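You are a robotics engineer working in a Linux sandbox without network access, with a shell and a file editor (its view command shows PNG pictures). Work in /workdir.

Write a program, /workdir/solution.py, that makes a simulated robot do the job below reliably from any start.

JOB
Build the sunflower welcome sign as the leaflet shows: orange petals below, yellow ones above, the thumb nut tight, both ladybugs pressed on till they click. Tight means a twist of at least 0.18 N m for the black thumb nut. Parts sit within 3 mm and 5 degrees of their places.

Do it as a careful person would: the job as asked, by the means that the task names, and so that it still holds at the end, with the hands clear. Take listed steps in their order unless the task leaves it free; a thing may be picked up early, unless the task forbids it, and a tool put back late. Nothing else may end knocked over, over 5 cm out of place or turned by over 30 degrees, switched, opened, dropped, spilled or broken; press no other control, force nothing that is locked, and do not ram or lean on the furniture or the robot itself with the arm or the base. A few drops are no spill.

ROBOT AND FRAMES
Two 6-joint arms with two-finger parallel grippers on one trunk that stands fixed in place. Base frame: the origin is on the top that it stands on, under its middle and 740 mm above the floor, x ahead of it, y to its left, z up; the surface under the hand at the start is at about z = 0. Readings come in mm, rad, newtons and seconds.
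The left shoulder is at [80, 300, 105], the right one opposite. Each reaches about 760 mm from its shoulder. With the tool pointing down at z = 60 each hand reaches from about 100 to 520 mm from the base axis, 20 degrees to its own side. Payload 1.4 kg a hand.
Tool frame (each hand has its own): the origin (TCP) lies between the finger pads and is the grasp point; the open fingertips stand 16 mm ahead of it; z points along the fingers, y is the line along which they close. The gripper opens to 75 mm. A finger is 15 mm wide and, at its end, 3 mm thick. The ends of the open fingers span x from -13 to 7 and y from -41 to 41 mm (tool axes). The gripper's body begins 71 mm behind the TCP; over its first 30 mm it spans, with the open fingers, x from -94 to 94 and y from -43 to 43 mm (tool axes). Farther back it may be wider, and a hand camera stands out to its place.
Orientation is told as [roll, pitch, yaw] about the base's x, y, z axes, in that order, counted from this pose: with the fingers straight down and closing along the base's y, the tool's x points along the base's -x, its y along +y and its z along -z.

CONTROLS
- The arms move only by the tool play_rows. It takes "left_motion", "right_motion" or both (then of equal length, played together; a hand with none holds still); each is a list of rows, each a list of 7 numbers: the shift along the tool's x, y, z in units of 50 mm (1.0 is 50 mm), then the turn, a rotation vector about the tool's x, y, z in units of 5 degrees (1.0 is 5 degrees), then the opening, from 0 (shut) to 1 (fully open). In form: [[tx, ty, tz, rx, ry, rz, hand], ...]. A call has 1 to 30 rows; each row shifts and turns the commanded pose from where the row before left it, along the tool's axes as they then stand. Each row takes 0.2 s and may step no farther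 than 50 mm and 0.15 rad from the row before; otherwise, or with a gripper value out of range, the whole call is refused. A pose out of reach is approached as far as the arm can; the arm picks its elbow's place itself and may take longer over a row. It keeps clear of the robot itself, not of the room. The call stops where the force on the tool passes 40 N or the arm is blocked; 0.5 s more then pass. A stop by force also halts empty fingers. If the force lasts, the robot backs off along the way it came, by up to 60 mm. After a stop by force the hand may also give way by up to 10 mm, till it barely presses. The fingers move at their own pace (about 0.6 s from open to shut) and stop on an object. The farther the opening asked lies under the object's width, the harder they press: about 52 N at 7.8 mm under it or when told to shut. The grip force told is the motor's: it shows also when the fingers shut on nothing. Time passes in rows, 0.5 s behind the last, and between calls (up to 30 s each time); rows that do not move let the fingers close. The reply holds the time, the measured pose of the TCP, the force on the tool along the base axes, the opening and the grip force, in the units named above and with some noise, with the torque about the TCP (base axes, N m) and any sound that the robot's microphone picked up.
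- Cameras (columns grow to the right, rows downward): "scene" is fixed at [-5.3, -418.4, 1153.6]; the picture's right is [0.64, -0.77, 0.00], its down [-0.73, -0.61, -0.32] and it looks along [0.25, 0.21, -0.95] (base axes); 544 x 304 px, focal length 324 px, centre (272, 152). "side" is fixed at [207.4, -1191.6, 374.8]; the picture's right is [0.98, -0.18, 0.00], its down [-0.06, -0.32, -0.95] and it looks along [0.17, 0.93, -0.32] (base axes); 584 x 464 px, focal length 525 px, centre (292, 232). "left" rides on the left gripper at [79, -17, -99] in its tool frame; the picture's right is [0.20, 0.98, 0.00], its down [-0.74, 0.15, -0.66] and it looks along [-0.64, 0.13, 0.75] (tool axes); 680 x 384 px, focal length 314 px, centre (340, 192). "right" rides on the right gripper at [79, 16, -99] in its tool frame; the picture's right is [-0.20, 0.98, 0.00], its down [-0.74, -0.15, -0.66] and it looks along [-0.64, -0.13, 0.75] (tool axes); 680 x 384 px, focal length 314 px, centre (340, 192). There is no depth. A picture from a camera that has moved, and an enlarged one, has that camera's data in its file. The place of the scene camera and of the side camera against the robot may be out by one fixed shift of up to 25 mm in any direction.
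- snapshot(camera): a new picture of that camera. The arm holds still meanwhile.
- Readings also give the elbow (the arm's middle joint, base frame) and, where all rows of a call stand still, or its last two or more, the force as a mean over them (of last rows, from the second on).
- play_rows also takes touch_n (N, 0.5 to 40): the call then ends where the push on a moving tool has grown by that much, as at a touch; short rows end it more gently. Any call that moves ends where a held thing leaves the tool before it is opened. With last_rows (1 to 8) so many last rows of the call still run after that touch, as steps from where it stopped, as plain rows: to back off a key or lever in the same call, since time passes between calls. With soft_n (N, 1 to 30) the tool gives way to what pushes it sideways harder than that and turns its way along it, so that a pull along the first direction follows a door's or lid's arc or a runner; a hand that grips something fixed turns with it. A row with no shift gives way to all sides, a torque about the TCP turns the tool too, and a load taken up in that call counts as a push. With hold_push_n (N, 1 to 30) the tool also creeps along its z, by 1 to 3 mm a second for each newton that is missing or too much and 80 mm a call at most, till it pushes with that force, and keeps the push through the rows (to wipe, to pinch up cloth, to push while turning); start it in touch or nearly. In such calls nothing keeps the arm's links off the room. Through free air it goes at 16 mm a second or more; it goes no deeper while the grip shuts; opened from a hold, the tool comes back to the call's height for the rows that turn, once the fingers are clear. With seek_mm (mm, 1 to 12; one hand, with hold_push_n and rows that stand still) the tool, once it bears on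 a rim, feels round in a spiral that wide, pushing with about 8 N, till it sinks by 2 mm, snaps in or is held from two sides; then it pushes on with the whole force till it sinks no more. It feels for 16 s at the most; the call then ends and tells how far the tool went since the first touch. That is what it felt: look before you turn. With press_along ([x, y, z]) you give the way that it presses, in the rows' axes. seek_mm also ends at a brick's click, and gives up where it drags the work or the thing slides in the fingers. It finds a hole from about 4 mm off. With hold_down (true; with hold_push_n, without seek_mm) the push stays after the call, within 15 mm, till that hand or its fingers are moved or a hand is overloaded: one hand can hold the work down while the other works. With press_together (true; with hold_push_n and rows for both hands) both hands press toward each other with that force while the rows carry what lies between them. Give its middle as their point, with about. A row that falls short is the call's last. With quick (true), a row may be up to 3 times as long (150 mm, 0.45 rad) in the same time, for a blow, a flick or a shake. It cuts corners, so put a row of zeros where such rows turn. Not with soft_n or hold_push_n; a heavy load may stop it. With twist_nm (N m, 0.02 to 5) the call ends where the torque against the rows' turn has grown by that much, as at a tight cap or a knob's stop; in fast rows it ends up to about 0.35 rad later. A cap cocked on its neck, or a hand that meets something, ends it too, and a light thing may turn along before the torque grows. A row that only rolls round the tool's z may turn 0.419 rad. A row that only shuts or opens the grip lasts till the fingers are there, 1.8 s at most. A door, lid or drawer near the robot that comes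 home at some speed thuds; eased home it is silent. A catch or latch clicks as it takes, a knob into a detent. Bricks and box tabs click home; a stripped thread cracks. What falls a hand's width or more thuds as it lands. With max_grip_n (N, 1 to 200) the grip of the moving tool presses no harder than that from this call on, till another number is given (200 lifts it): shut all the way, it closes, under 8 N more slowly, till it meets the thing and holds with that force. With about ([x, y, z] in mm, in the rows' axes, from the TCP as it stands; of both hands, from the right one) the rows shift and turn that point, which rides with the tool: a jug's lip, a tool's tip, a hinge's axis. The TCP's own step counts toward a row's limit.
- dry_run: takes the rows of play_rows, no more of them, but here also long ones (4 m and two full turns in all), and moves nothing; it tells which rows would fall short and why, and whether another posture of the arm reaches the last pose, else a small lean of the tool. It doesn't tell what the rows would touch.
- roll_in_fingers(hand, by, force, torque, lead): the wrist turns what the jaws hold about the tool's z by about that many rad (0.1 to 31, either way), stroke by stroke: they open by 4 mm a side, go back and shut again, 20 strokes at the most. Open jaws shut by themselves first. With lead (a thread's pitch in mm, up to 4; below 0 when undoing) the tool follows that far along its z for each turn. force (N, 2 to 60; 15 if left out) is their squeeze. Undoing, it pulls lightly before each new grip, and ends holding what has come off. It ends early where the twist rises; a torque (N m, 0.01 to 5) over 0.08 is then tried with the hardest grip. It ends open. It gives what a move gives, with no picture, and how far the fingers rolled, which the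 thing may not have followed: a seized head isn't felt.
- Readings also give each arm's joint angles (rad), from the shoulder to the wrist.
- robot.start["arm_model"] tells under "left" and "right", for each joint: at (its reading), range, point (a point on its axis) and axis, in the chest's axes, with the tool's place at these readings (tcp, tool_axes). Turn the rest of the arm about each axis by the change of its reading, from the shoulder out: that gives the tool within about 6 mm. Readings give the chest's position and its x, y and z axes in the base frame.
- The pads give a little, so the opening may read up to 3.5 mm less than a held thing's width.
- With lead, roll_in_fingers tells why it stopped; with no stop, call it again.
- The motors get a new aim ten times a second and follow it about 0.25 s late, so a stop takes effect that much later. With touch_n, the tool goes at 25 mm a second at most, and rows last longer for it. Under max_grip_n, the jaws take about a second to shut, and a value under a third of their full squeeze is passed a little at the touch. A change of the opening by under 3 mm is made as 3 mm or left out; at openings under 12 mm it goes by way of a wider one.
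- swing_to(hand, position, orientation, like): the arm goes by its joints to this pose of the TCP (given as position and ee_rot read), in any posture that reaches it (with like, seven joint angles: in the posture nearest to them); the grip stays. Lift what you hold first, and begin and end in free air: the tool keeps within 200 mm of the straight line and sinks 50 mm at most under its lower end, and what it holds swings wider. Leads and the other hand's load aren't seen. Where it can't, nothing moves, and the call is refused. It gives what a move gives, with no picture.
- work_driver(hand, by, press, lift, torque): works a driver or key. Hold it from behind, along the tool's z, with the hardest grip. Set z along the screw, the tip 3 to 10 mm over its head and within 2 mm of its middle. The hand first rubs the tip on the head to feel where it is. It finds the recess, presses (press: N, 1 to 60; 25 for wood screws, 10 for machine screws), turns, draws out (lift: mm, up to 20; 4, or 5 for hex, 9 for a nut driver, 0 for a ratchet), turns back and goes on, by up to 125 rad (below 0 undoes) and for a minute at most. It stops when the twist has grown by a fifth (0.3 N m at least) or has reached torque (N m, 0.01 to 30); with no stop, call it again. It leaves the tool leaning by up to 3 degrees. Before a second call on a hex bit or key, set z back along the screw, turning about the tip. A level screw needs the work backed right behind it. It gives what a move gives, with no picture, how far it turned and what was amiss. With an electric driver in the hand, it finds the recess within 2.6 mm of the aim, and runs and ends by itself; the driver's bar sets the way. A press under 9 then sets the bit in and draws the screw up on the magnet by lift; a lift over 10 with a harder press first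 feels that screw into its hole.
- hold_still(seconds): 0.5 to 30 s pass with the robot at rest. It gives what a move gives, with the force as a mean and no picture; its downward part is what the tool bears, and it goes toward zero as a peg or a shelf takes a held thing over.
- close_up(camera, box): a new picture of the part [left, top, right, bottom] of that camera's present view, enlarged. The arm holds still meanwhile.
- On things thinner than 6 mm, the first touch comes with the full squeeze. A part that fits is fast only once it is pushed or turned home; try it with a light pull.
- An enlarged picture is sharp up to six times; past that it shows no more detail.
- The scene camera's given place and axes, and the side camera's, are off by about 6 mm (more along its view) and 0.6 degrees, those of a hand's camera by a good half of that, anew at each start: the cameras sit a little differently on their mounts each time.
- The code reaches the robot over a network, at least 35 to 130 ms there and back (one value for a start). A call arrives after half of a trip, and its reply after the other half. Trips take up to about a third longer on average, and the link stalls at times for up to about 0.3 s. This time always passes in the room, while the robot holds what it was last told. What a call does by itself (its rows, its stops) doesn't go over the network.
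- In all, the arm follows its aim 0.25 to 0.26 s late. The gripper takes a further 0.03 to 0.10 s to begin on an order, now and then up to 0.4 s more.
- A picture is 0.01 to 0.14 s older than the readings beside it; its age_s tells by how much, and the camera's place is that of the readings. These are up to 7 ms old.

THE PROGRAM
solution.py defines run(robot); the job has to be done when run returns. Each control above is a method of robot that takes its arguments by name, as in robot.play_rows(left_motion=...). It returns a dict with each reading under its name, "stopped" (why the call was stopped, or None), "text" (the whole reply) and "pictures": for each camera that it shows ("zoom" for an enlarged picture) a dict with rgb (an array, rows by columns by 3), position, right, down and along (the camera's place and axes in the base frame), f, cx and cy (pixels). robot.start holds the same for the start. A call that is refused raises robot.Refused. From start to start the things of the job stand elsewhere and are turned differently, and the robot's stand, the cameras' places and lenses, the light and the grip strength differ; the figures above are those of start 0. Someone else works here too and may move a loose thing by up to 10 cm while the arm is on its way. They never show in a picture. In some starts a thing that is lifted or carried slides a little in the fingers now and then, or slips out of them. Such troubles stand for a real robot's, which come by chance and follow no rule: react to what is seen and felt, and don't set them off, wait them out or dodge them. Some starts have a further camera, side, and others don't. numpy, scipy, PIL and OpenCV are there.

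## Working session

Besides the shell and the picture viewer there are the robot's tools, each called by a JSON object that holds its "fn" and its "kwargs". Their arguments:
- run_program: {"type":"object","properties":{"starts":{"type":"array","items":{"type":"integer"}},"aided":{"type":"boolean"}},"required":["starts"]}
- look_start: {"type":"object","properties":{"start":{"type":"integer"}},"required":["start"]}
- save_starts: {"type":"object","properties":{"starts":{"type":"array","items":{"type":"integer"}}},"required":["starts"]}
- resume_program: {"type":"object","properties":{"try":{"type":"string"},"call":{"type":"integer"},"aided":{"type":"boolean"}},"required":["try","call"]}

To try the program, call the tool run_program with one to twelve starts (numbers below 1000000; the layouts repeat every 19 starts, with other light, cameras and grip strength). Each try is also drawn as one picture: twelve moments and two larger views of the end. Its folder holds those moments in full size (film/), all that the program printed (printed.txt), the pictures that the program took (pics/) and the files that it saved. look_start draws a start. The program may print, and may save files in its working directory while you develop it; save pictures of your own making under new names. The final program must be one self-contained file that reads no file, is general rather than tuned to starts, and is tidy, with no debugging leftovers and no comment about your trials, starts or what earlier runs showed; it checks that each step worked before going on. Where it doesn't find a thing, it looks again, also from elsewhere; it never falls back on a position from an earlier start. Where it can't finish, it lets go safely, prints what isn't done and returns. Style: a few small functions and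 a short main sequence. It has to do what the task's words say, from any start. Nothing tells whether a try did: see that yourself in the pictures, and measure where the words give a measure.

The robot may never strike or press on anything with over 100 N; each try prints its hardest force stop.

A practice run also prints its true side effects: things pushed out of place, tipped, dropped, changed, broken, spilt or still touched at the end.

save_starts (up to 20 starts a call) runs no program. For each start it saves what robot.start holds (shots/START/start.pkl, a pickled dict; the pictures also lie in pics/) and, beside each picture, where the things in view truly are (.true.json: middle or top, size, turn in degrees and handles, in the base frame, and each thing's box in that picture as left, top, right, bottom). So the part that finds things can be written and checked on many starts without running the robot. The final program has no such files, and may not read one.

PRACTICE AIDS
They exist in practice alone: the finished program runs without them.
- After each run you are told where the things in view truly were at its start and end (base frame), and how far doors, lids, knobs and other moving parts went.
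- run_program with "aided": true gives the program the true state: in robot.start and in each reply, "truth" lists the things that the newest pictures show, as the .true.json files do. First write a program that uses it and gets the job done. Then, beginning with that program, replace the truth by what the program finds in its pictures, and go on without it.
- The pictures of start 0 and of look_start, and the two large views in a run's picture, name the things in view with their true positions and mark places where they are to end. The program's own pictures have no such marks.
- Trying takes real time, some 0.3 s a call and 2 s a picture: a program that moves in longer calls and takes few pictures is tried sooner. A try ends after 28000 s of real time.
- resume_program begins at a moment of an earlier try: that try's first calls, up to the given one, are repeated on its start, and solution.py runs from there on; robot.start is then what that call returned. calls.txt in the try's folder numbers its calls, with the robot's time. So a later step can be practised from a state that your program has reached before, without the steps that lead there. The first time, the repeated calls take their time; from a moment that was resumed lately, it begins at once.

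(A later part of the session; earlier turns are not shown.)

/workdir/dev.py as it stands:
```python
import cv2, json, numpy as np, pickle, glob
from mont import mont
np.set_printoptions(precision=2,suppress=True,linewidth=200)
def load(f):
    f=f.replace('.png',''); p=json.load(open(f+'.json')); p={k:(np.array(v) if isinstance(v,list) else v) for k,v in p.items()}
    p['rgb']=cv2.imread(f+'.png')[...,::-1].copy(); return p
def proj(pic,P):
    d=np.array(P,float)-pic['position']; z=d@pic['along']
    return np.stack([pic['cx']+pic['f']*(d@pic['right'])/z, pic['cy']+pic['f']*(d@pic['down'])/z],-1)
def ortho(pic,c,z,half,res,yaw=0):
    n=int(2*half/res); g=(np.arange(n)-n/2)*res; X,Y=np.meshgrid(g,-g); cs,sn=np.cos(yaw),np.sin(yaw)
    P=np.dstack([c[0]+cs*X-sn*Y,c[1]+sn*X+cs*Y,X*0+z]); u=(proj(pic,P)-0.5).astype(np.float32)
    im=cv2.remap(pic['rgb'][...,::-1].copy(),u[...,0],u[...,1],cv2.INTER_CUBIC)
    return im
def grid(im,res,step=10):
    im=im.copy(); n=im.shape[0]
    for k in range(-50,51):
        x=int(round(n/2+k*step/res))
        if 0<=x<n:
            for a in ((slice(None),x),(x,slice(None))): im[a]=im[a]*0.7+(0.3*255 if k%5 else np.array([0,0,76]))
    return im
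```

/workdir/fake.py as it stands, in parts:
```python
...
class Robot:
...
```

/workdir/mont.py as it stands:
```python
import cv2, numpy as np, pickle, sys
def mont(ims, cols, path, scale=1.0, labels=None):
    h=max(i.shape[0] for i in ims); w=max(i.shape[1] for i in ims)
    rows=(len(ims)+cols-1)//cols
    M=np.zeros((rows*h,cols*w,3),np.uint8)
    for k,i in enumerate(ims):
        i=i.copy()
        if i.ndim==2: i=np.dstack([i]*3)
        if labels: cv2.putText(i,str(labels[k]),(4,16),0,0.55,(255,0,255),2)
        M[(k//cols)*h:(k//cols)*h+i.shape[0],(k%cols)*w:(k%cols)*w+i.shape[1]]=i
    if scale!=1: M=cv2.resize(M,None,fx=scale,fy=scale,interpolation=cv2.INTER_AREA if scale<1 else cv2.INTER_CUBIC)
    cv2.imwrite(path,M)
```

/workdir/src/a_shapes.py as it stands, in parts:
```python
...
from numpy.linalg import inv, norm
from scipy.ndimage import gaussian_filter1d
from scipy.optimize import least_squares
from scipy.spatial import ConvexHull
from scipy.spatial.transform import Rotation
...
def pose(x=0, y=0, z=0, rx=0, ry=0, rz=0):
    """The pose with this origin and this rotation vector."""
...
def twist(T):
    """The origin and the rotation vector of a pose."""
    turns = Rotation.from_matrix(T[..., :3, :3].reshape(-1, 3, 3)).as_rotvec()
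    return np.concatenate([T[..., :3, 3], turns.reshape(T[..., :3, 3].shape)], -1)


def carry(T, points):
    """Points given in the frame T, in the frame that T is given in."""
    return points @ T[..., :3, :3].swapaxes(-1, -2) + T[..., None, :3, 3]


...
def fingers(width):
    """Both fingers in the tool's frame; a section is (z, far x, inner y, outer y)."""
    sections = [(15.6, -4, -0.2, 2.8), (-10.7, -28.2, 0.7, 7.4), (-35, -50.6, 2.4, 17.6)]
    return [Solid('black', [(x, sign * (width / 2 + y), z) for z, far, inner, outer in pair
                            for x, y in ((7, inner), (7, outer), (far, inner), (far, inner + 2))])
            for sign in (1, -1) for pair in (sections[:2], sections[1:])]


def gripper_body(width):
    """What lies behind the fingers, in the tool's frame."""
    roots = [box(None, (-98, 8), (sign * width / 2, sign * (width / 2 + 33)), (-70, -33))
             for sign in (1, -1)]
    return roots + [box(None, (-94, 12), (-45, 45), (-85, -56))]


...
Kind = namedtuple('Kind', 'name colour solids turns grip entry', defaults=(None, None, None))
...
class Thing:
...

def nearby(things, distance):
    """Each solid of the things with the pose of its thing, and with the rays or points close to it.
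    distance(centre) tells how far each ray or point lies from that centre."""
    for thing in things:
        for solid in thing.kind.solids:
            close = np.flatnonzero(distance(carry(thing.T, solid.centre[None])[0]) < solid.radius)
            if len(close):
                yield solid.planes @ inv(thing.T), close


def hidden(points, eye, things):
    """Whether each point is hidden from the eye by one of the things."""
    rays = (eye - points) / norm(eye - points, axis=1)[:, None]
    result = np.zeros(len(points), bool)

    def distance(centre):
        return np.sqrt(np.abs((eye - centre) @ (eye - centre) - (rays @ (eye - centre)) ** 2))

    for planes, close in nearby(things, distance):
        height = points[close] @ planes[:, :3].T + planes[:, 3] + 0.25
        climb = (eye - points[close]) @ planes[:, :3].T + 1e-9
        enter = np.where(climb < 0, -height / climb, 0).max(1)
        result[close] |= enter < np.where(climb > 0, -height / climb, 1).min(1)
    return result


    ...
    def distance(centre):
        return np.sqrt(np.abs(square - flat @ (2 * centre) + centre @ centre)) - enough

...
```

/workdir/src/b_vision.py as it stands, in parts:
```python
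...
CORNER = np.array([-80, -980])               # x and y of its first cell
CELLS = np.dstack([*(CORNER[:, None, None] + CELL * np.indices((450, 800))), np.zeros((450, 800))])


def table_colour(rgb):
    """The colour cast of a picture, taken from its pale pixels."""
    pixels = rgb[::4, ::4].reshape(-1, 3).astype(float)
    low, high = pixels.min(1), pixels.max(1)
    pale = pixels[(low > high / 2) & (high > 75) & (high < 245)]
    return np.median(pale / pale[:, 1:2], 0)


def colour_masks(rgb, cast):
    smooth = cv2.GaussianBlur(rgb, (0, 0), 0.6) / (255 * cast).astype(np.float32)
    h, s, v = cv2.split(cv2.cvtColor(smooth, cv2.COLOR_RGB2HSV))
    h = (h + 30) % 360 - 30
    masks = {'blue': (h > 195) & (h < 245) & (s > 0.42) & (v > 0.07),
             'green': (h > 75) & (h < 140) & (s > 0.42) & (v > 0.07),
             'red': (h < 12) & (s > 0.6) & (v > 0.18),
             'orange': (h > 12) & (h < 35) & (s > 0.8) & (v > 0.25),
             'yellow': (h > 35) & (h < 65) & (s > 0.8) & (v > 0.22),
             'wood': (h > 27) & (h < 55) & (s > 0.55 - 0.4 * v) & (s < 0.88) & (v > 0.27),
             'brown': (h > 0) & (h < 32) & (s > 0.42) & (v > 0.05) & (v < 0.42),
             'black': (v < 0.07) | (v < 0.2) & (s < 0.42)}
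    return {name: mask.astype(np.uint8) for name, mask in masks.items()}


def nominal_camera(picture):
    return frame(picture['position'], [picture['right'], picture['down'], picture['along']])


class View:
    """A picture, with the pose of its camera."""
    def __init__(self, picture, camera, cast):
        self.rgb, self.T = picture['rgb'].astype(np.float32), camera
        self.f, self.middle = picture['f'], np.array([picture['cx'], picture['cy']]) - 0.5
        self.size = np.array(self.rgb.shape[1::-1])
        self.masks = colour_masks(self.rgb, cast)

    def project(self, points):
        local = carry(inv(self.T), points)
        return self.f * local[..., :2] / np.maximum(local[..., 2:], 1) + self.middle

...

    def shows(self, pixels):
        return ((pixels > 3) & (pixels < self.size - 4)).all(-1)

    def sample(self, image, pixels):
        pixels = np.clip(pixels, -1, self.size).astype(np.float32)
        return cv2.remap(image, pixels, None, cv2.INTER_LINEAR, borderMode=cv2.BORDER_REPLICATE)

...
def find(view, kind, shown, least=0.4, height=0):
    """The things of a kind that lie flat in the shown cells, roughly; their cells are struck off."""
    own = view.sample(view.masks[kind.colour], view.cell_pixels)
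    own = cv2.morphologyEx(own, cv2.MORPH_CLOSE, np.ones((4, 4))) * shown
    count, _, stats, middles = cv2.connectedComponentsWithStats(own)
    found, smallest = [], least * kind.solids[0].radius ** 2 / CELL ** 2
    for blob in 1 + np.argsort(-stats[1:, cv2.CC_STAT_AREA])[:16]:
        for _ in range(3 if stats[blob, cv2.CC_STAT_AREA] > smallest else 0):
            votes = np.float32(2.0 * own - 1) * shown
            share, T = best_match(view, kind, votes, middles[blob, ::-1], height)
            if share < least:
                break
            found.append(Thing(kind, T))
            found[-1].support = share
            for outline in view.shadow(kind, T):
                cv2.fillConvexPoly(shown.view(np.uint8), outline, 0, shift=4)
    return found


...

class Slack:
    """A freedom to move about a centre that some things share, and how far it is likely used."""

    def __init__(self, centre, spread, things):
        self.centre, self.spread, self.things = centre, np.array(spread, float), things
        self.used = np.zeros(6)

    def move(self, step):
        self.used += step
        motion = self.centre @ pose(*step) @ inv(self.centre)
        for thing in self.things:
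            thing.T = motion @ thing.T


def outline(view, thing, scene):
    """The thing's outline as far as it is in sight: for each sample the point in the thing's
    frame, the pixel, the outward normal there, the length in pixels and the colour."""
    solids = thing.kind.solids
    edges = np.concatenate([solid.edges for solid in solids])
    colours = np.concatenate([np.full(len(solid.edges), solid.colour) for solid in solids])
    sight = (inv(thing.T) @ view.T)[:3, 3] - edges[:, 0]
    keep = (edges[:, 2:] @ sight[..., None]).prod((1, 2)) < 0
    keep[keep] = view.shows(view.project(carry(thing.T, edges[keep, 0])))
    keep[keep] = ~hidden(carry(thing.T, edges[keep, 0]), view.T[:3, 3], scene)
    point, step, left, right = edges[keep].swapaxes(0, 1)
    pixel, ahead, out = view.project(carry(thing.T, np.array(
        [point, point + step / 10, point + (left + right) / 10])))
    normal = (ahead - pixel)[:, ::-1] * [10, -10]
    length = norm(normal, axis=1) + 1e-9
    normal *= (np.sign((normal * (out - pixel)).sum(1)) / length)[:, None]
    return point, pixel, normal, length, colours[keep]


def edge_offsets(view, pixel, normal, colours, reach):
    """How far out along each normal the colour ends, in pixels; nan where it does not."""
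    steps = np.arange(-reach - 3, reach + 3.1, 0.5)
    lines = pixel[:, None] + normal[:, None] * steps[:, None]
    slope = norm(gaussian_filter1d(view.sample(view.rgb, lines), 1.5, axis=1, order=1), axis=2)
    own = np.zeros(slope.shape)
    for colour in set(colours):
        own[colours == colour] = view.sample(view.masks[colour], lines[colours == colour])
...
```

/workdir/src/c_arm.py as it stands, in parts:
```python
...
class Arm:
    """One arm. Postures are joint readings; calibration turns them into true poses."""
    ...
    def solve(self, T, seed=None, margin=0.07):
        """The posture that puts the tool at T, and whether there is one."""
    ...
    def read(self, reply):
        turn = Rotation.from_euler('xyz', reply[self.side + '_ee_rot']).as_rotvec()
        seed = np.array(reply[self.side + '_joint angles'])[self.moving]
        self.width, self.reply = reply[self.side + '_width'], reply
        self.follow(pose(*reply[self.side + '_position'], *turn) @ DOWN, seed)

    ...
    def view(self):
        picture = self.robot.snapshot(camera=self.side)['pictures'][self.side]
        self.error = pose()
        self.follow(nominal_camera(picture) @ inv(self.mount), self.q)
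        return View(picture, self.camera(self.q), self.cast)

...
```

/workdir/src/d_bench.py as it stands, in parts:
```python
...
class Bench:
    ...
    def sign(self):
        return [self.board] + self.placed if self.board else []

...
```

View /workdir/tmp/m.png

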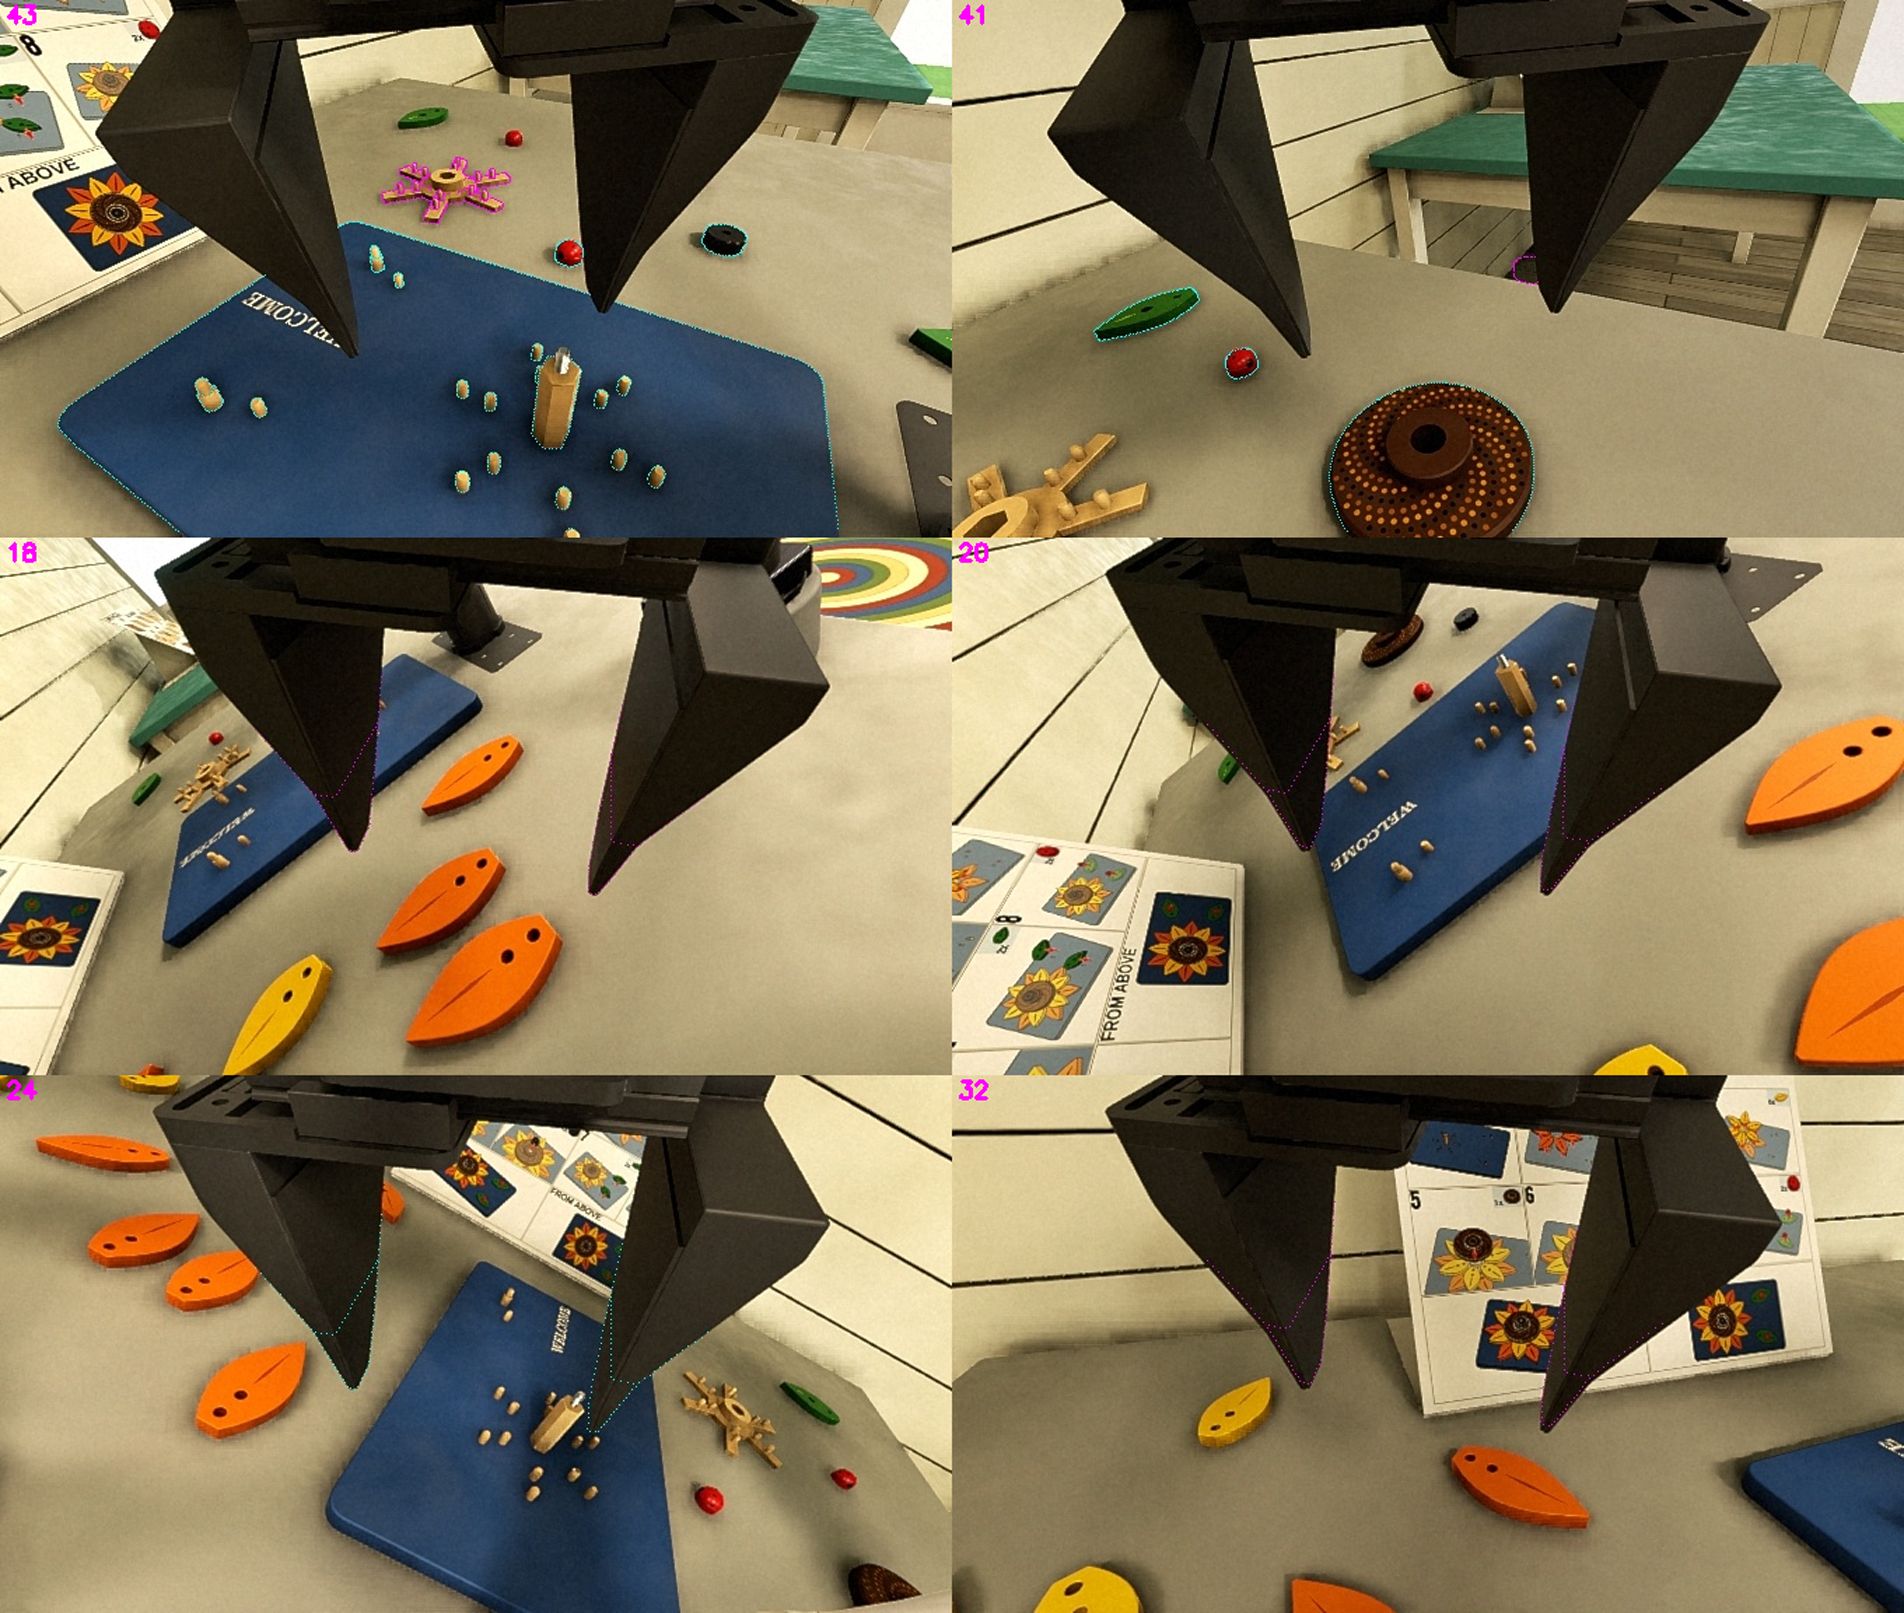

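```bash
cd /workdir && ls runs/017_start5/pics/*left.png | wc -l && cat > t6.py <<'E'
exec(open('src/a_shapes.py').read()); exec(open('src/b_vision.py').read())
from dev import load; from mont import mont; import glob
fs=sorted(glob.glob('runs/017_start5/pics/*left.png'))
cast=table_colour(load(fs[0])['rgb']); print(cast)
ims=[]
for f,(x,y) in ((fs[54],(380,60)),(fs[57],(200,120))):
    p=load(f); rgb=p['rgb']; m=colour_masks(rgb.astype(np.float32),cast)
    im=rgb[y:y+160,x:x+260,::-1]; o=np.zeros_like(im)
    for k,c in dict(blue=(255,0,0),wood=(120,200,255),brown=(0,60,120),black=(80,80,80),orange=(0,128,255)).items(): o[m[k][y:y+160,x:x+260]>0]=c
    ims+=[im,o]
mont(ims,2,'tmp/m.png',3)
E
python t6.py
```

```text
70
[1.09 1.   0.74]
```

View /workdir/tmp/m.png

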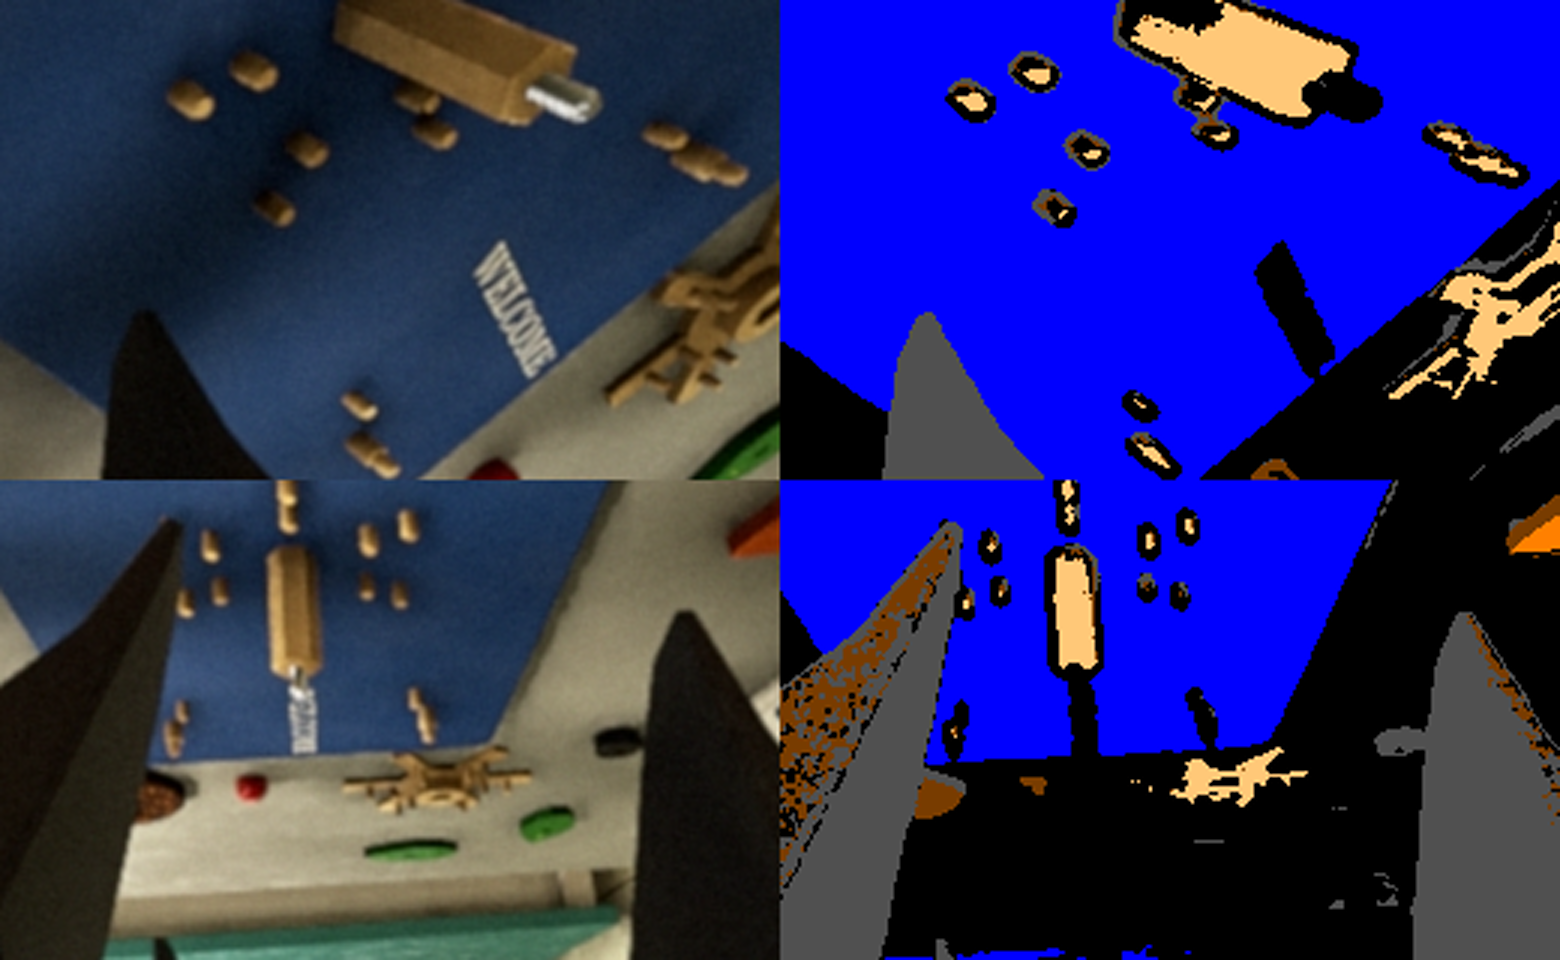

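```bash
cd /workdir && cat > t7.py <<'E'
exec(open('src/a_shapes.py').read()); exec(open('src/b_vision.py').read())
import pickle
from dev import *
S={}
for i in range(12):
    V,_=pickle.load(open(f'runs/015_start{i}/views.pkl','rb'))
    st=pickle.load(open(f'shots/{i}/start.pkl','rb'))
    for side in ('left','right'):
        L={}
        for s,p,r in V:
            if s!=side: continue
            cast=table_colour(st['pictures'][side]['rgb']) 
            rgb=p['rgb'].astype(np.float32); m=colour_masks(rgb,cast)
            v=View(p,nominal_camera(p),cast)
            # only pixels on the table in the upper half
            f=np.log(rgb/255/cast+0.04)
            for k in m:
                e=cv2.erode(m[k],np.ones((5,5)))>0
                if k!='black': e[170:]=0
                L.setdefault(k,[]).append(f[e])
            e=sum(m.values())==0; e[170:]=0; L.setdefault('table',[]).append(f[e][::20])
        for k in L:
            a=np.vstack(L[k])
            if len(a)>100: S.setdefault(k,[]).append(np.percentile(np.c_[a[:,0]-a[:,1],a[:,2]-a[:,1],a.mean(1)],[5,50,95],axis=0))
for k,a in S.items():
    a=np.array(a); print(k,len(a),'median',np.median(a[:,1],0),'between',a[:,1].min(0),a[:,1].max(0),'within',np.median(a[:,0],0),np.median(a[:,2],0))
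E
python t7.py
```

```text
blue 22 median [-0.46  0.61 -1.2 ] between [-0.53  0.58 -2.22] [-0.36  0.64 -1.1 ] within [-0.55  0.56 -1.74] [-0.38  0.66 -1.04]
orange 24 median [ 0.72 -2.1  -1.41] between [ 0.59 -2.26 -1.55] [ 0.83 -1.73 -1.29] within [ 0.64 -2.38 -1.79] [ 0.93 -1.3  -1.16]
yellow 19 median [ 0.16 -2.71 -1.2 ] between [ 0.13 -2.88 -1.32] [ 0.22 -2.53 -1.1 ] within [ 0.13 -2.96 -1.41] [ 0.29 -1.98 -0.94]
brown 24 median [ 0.93 -0.7  -2.04] between [ 0.43 -1.05 -2.19] [ 1.02 -0.27 -1.64] within [ 0.63 -1.13 -2.56] [ 1.08 -0.22 -1.76]
black 24 median [ 0.03 -0.03 -1.92] between [-0.01 -0.07 -2.09] [ 0.04 -0.01 -1.77] within [-0.04 -0.22 -2.81] [ 0.13  0.08 -1.55]
table 24 median [-0.    0.02 -0.53] between [-0.01  0.01 -0.74] [ 0.01  0.04 -0.36] within [-0.03 -0.1  -1.04] [ 0.07  0.09 -0.29]
red 7 median [ 1.94 -0.18 -1.88] between [ 0.81 -0.29 -2.07] [ 2.18 -0.11 -0.92] within [ 0.78 -0.33 -2.45] [ 2.43  0.05 -1.08]
wood 17 median [ 0.14 -0.35 -0.52] between [ 0.08 -1.1  -0.88] [ 0.54 -0.28 -0.3 ] within [ 0.06 -0.58 -0.95] [ 0.27 -0.26 -0.31]
green 8 median [-0.86 -1.06 -1.24] between [-0.97 -1.42 -1.54] [-0.2  -0.53 -0.95] within [-0.96 -1.38 -1.78] [-0.72 -0.83 -1.12]
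```

```bash
cd /workdir && python - <<'E'
s=open('src/a_shapes.py').read()
s=s.replace("from scipy.ndimage import gaussian_filter1d\nfrom scipy.optimize import least_squares\n","from scipy.linalg import block_diag\nfrom scipy.ndimage import gaussian_filter1d\n")
s=s.replace('''def nearby(things, distance):
    """Each solid of the things with the pose of its thing, and with the rays or points close to it.
    distance(centre) tells how far each ray or point lies from that centre."""
    for thing in things:
        for solid in thing.kind.solids:
            close = np.flatnonzero(distance(carry(thing.T, solid.centre[None])[0]) < solid.radius)
            if len(close):
                yield solid.planes @ inv(thing.T), close


def hidden(points, eye, things):
    """Whether each point is hidden from the eye by one of the things."""
''','''def nearby(things, distance, colour=None):
    """The faces of each solid of the things, with the rays or points that come close to it.
    distance(centre) tells how far each ray or point lies from that centre."""
    for thing in things:
        for solid in thing.kind.solids:
            if colour in (None, solid.colour):
                close = np.flatnonzero(distance(carry(thing.T, solid.centre[None])[0]) < solid.radius)
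                if len(close):
                    yield solid.planes @ inv(thing.T), close


def hidden(points, eye, things, colour=None):
    """Whether each point is hidden from the eye by the things, or by their pieces of one colour."""
''')
s=s.replace("    for planes, close in nearby(things, distance):\n        height","    for planes, close in nearby(things, distance, colour):\n        height")
open('src/a_shapes.py','w').write(s)

s=open('src/b_vision.py').read()
a=s.index("def colour_masks"); b=s.index("def nominal_camera")
s=s[:a]+'''def unlikeness(rgb, cast):
    """For each colour, how far each pixel is from it."""
    smooth = cv2.GaussianBlur(rgb, (0, 0), 0.6) / np.float32(255 * cast) + 0.04
    light = smooth.max(2)
    hue = smooth / light[..., None]
    return {name: norm(hue - np.float32(shade), axis=2) + np.abs(np.log(light / light.clip(low, high))) / 2
            for name, (shade, low, high) in COLOURS.items()}


'''+s[b:]
s=s.replace('''np.zeros((450, 800))])
''','''np.zeros((450, 800))])
# Shares of red, green and blue, and the range of brightness.
COLOURS = {'blue': ((.34, .54, 1), .13, 2), 'green': ((.42, 1, .35), .13, 2), 'red': ((1, .16, .14), .22, 2),
           'orange': ((1, .47, .09), .45, 2), 'yellow': ((1, .83, .08), .35, 2), 'wood': ((1, .78, .5), .25, 2),
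           'brown': ((1, .42, .25), .1, .36), 'black': ((1, .97, .95), .01, .17), 'grey': ((1, 1, 1), .3, 2)}
''',1)
s=s.replace("        self.masks = colour_masks(self.rgb, cast)\n","        self.unlike = unlikeness(self.rgb, cast)\n")
s=s.replace('''    def shows(self, pixels):''','''    def mask(self, colour):
        return np.uint8(self.unlike[colour] <= np.min(list(self.unlike.values()), 0).clip(0, 0.33))

    def shows(self, pixels):''')
s=s.replace("view.sample(view.masks[kind.colour], view.cell_pixels)","view.sample(view.mask(kind.colour), view.cell_pixels)")
a=s.index("class Slack"); 
s=s[:a]+'''class Slack:
    """A freedom to move about a centre that some things share, and how far it is likely used."""

    def __init__(self, centre, spread, things):
        self.centre, self.things, self.used = centre, things, np.zeros(6)
        self.covariance = np.diag(np.square(spread))

    def move(self, step):
        self.used += step
        motion = self.centre @ pose(*step) @ inv(self.centre)
        for thing in self.things:
            thing.T = motion @ thing.T


def outline(view, thing, scene):
    """The thing's outline as far as it shows against other colours: for each sample the point in
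    the thing's frame, the pixel, the outward normal there, the length in pixels and the colour."""
    solids, eye = thing.kind.solids, view.T[:3, 3]
    edges = np.concatenate([solid.edges for solid in solids])
    colours = np.concatenate([np.full(len(solid.edges), solid.colour) for solid in solids])
    sight = (inv(thing.T) @ view.T)[:3, 3] - edges[:, 0]
    keep = (edges[:, 2:] @ sight[..., None]).prod((1, 2)) < 0
    keep[keep] = view.shows(view.project(carry(thing.T, edges[keep, 0])))
    keep[keep] = ~hidden(carry(thing.T, edges[keep, 0]), eye, scene)
    point, step, left, right = edges[keep].swapaxes(0, 1)
    pixel, ahead, out = view.project(carry(thing.T, np.array(
        [point, point + step / 10, point + (left + right) / 10])))
    normal = (ahead - pixel)[:, ::-1] * [10, -10]
    length = norm(normal, axis=1) + 1e-9
    normal *= (np.sign((normal * (out - pixel)).sum(1)) / length)[:, None]
    beside = np.c_[(pixel + 2.5 * normal - view.middle) / view.f, np.ones(len(pixel))]
    colours, shows = colours[keep], np.ones(len(pixel), bool)
    for colour in set(colours):
        shows[colours == colour] = ~hidden(carry(view.T, 2000 * beside[colours == colour]), eye, scene, colour)
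    return point[shows], pixel[shows], normal[shows], length[shows], colours[shows]


def edge_offsets(view, pixel, normal, colours, reach):
    """How far out along each normal the colour ends, in pixels; nan where it does not."""
    steps = np.arange(-reach - 3, reach + 3.1, 0.5)
    lines = pixel[:, None] + normal[:, None] * steps[:, None]
    slope = norm(gaussian_filter1d(view.sample(view.rgb, lines), 1.5, axis=1, order=1), axis=2)
    unlike = np.zeros(slope.shape)
    for colour in set(colours):
        unlike[colours == colour] = view.sample(view.unlike[colour], lines[colours == colour])
    inside, outside = np.roll(unlike, 4, 1), np.roll(unlike, -4, 1)
    peak = (slope >= np.roll(slope, 1, 1)) & (slope >= np.roll(slope, -1, 1)) & (np.abs(steps) <= reach)
    score = peak * (slope > 1.2) * (outside - inside - 0.08).clip(0, 0.4) * (0.6 - inside).clip(0, 0.3)
    score *= np.sqrt(slope) / (1 + (steps / reach) ** 2)
    rows, best = np.arange(len(pixel)), np.clip(score.argmax(1), 1, len(steps) - 2)
    a, b, c = (slope[rows, best + k] for k in (-1, 0, 1))
    offset = steps[best] + 0.25 * (a - c) / (a - 2 * b + c - 1e-9)
    return np.where(score[rows, best] > 0, offset, np.nan)


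def fit(view, things, blockers, slacks, reaches, shared=0):
    """Uses the slacks to lay the things' outlines on the picture's edges, which are sought within
    each of the reaches (pixels) in turn. shared adds to the covariance of the first two slacks.
    Gives the covariance that is left."""
    covariance = block_diag(*[slack.covariance for slack in slacks])
    covariance[:12, :12] += shared
    for reach in reaches:
        matches = []
        for thing in things:
            point, pixel, normal, length, colours = outline(view, thing, things + blockers)
            thing.edges, thing.support = length.sum(), 0
            if len(point):
                offset = edge_offsets(view, pixel, normal, colours, reach)
                thing.support = length[np.abs(offset) < 1.2].sum() / thing.edges
                ok = ~np.isnan(offset)
                target = (pixel * normal).sum(1) + offset
                matches.append((thing, point[ok], normal[ok], target[ok], length[ok]))
        for tolerance in (reach / 2, reach / 3, reach / 4):
            left = adjust(view, matches, slacks, inv(covariance), tolerance)
    return left


def adjust(view, matches, slacks, stiffness, tolerance):
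    """One robust least-squares step of the slacks; gives their covariance."""
    A, b = stiffness, stiffness @ np.concatenate([slack.used for slack in slacks])
    for thing, point, normal, target, length in matches:
        points = carry(thing.T, point)
        miss, *moved = (view.project(points + 0.01 * np.eye(4, 3, -1)[:, None]) * normal).sum(2) - target
        slope = (np.array(moved) - miss).T / 0.01
        J = np.zeros((len(miss), len(slacks), 6))
        for k, slack in enumerate(slacks):
            sense = (thing in slack.things) - (view in slack.things)
            if sense:
                lever, local = carry(inv(slack.centre), points), slope @ slack.centre[:3, :3]
                J[:, k] = sense * np.hstack([local, np.cross(lever, local)])
        J = J.reshape(len(miss), len(b))
        weight = np.minimum(length, 4) / (2 + 2 * tolerance ** 2) / (1 + (miss / tolerance) ** 2) ** 2
        A, b = A + J.T @ (J * weight[:, None]), b + J.T @ (miss * weight)
    for slack, step in zip(slacks, -np.linalg.solve(A, b).reshape(-1, 6)):
        slack.move(step)
    return inv(A)
'''
open('src/b_vision.py','w').write(s)
E
cat > t8.py <<'E'
for f in ('a_shapes','b_vision','c_arm'): exec(open(f'src/{f}.py').read())
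import pickle, fake
from dev import *
def tw(T): return (twist(T) * [1, 1, 1, 57.3, 57.3, 57.3]).round(1)
ims=[]
for i in range(12):
    V,_=pickle.load(open(f'runs/015_start{i}/views.pkl','rb')); r=fake.Robot(i)
    for side in ('left','right'):
        a=Arm(r,side); out=[]
        for p in [r.start['pictures'][side]]+[p for s,p,_ in V if s==side][::2]:
            v=View(p,a.mount,a.cast); g=Thing(Kind('g','black',fingers(74.9)+gripper_body(74.9)),pose())
            fit(v,[g],[],[Slack(pose(),(3,3,3,.004,.004,.004),[g])],(14,8,4,2,2))
            out.append(np.r_[tw(g.T)[:3],g.support])
        print(i,side,*np.array(out).round(1))
E
python t8.py
```

```text
Traceback (most recent call last):
  File "/workdir/t8.py", line 11, in <module>
    v=View(p,a.mount,a.cast); g=Thing(Kind('g','black',fingers(74.9)+gripper_body(74.9)),pose())
                                                       ~~~~~~~^^^^^^
  File "<string>", line 114, in fingers
  File "<string>", line 76, in __init__
  File "/workdir/dev.py", line 18, in grid
    x=int(round(n/2+k*step/res))
                    ~~~~~~^~~~
TypeError: unsupported operand type(s) for /: 'int' and 'range'
```

```bash
cd /workdir && sed -i 's/^def grid(/def gridlines(/' dev.py && python t8.py
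```

```text
0 left [-1.8  1.4  3.4  0.9] [-1.8  1.4  3.5  0.9] [-1.9  1.5  3.6  0.9]
0 right [ 1.6 -0.4 -0.5  1. ] [ 1.6 -0.3 -0.5  0.9] [ 1.6 -0.4 -0.6  1. ] [ 1.7 -0.3 -0.7  1. ]
1 left [-4.6 -2.4 -1.3  1. ] [-4.6 -2.4 -1.3  1. ] [-4.7 -2.4 -1.2  0.9]
1 right [-2.8  1.6  1.1  0.9] [-2.8  1.6  1.3  0.9] [-2.8  1.6  1.   0.9] [-2.8  1.6  0.9  1. ]
2 left [-2.1 -0.5 -2.   1. ] [-2.1 -0.5 -1.9  1. ] [-2.2 -0.5 -1.9  0.8]
2 right [-1.  -0.   3.6  0.9] [-1.  -0.   3.6  1. ] [-0.9 -0.   3.4  1. ] [-1.  -0.   3.4  1. ]
3 left [-1.9  0.6 -3.3  0.9] [-1.9  0.6 -3.3  1. ] [-2.   0.6 -3.3  0.9]
3 right [ 2.8  1.4 -8.3  0.9] [ 2.9  1.5 -8.4  1. ] [ 2.9  1.5 -8.5  0.9] [ 2.8  1.5 -8.6  1. ]
4 left [-2.6  2.9  1.9  1. ] [-2.7  2.9  2.1  0.9] [-2.7  2.9  2.   0.9]
4 right [-7.2  2.7  5.8  1. ] [-7.4  2.7  5.9  0.9] [-7.2  2.7  5.7  0.9] [-7.3  2.7  5.7  0.9]
5 left [-3.1  2.2  2.5  0.9] [-3.2  2.2  2.6  1. ] [-3.2  2.2  2.5  0.8]
5 right [-0.4 -0.8 -5.5  1. ] [-0.4 -0.8 -5.4  1. ] [-0.4 -0.8 -5.6  1. ] [-0.4 -0.7 -5.7  0.9]
6 left [-3.9  2.8  6.1  0.9] [-3.9  2.8  6.1  1. ] [-4.   2.8  6.2  1. ]
6 right [-7.6 -0.1  9.9  0.9] [-7.6 -0.1 10.   0.9] [-7.5 -0.1  9.8  0.9] [-7.6 -0.1  9.8  1. ]
7 left [ 1.8 -1.6 -5.   1. ] [ 1.8 -1.6 -5.   1. ] [ 1.7 -1.6 -5.   1. ]
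7 right [ 4.5  1.4 -4.2  0.9] [ 4.5  1.4 -4.2  0.9] [ 4.5  1.4 -4.3  1. ] [ 4.5  1.4 -4.3  1. ]
8 left [-4.2  2.9 -0.5  0.9] [-4.2  2.9 -0.4  1. ] [-4.2  2.9 -0.5  0.9]
8 right [-0.1  1.3 -2.2  1. ] [-0.2  1.3 -2.1  0.9] [-0.1  1.3 -2.2  0.9] [-0.2  1.3 -2.4  1. ]
9 left [ 1.  -0.8 -2.5  0.9] [ 1.  -0.8 -2.7  1. ] [ 0.9 -0.8 -2.5  0.9]
9 right [-0.9  1.8 -4.5  0.9] [-1.   1.8 -4.5  0.9] [-0.9  1.8 -4.5  1. ] [-0.9  1.8 -4.6  1. ]
10 left [-2.6  0.5  0.9  0.9] [-2.6  0.5  0.9  1. ] [-2.6  0.5  0.9  0.9]
10 right [ 5.8 -0.5 -6.2  0.9] [ 5.7 -0.5 -6.3  1. ] [ 5.8 -0.5 -6.4  1. ] [ 5.8 -0.5 -6.5  1. ]
11 left [-4.8  2.3 -0.   0.9] [-4.8  2.2 -0.   1. ] [-4.9  2.3  0.   0.9]
11 right [-3.8 -0.4 -3.3  0.9] [-3.9 -0.3 -3.2  1. ] [-3.9 -0.4 -3.4  1. ] [-3.9 -0.4 -3.4  1. ]
```

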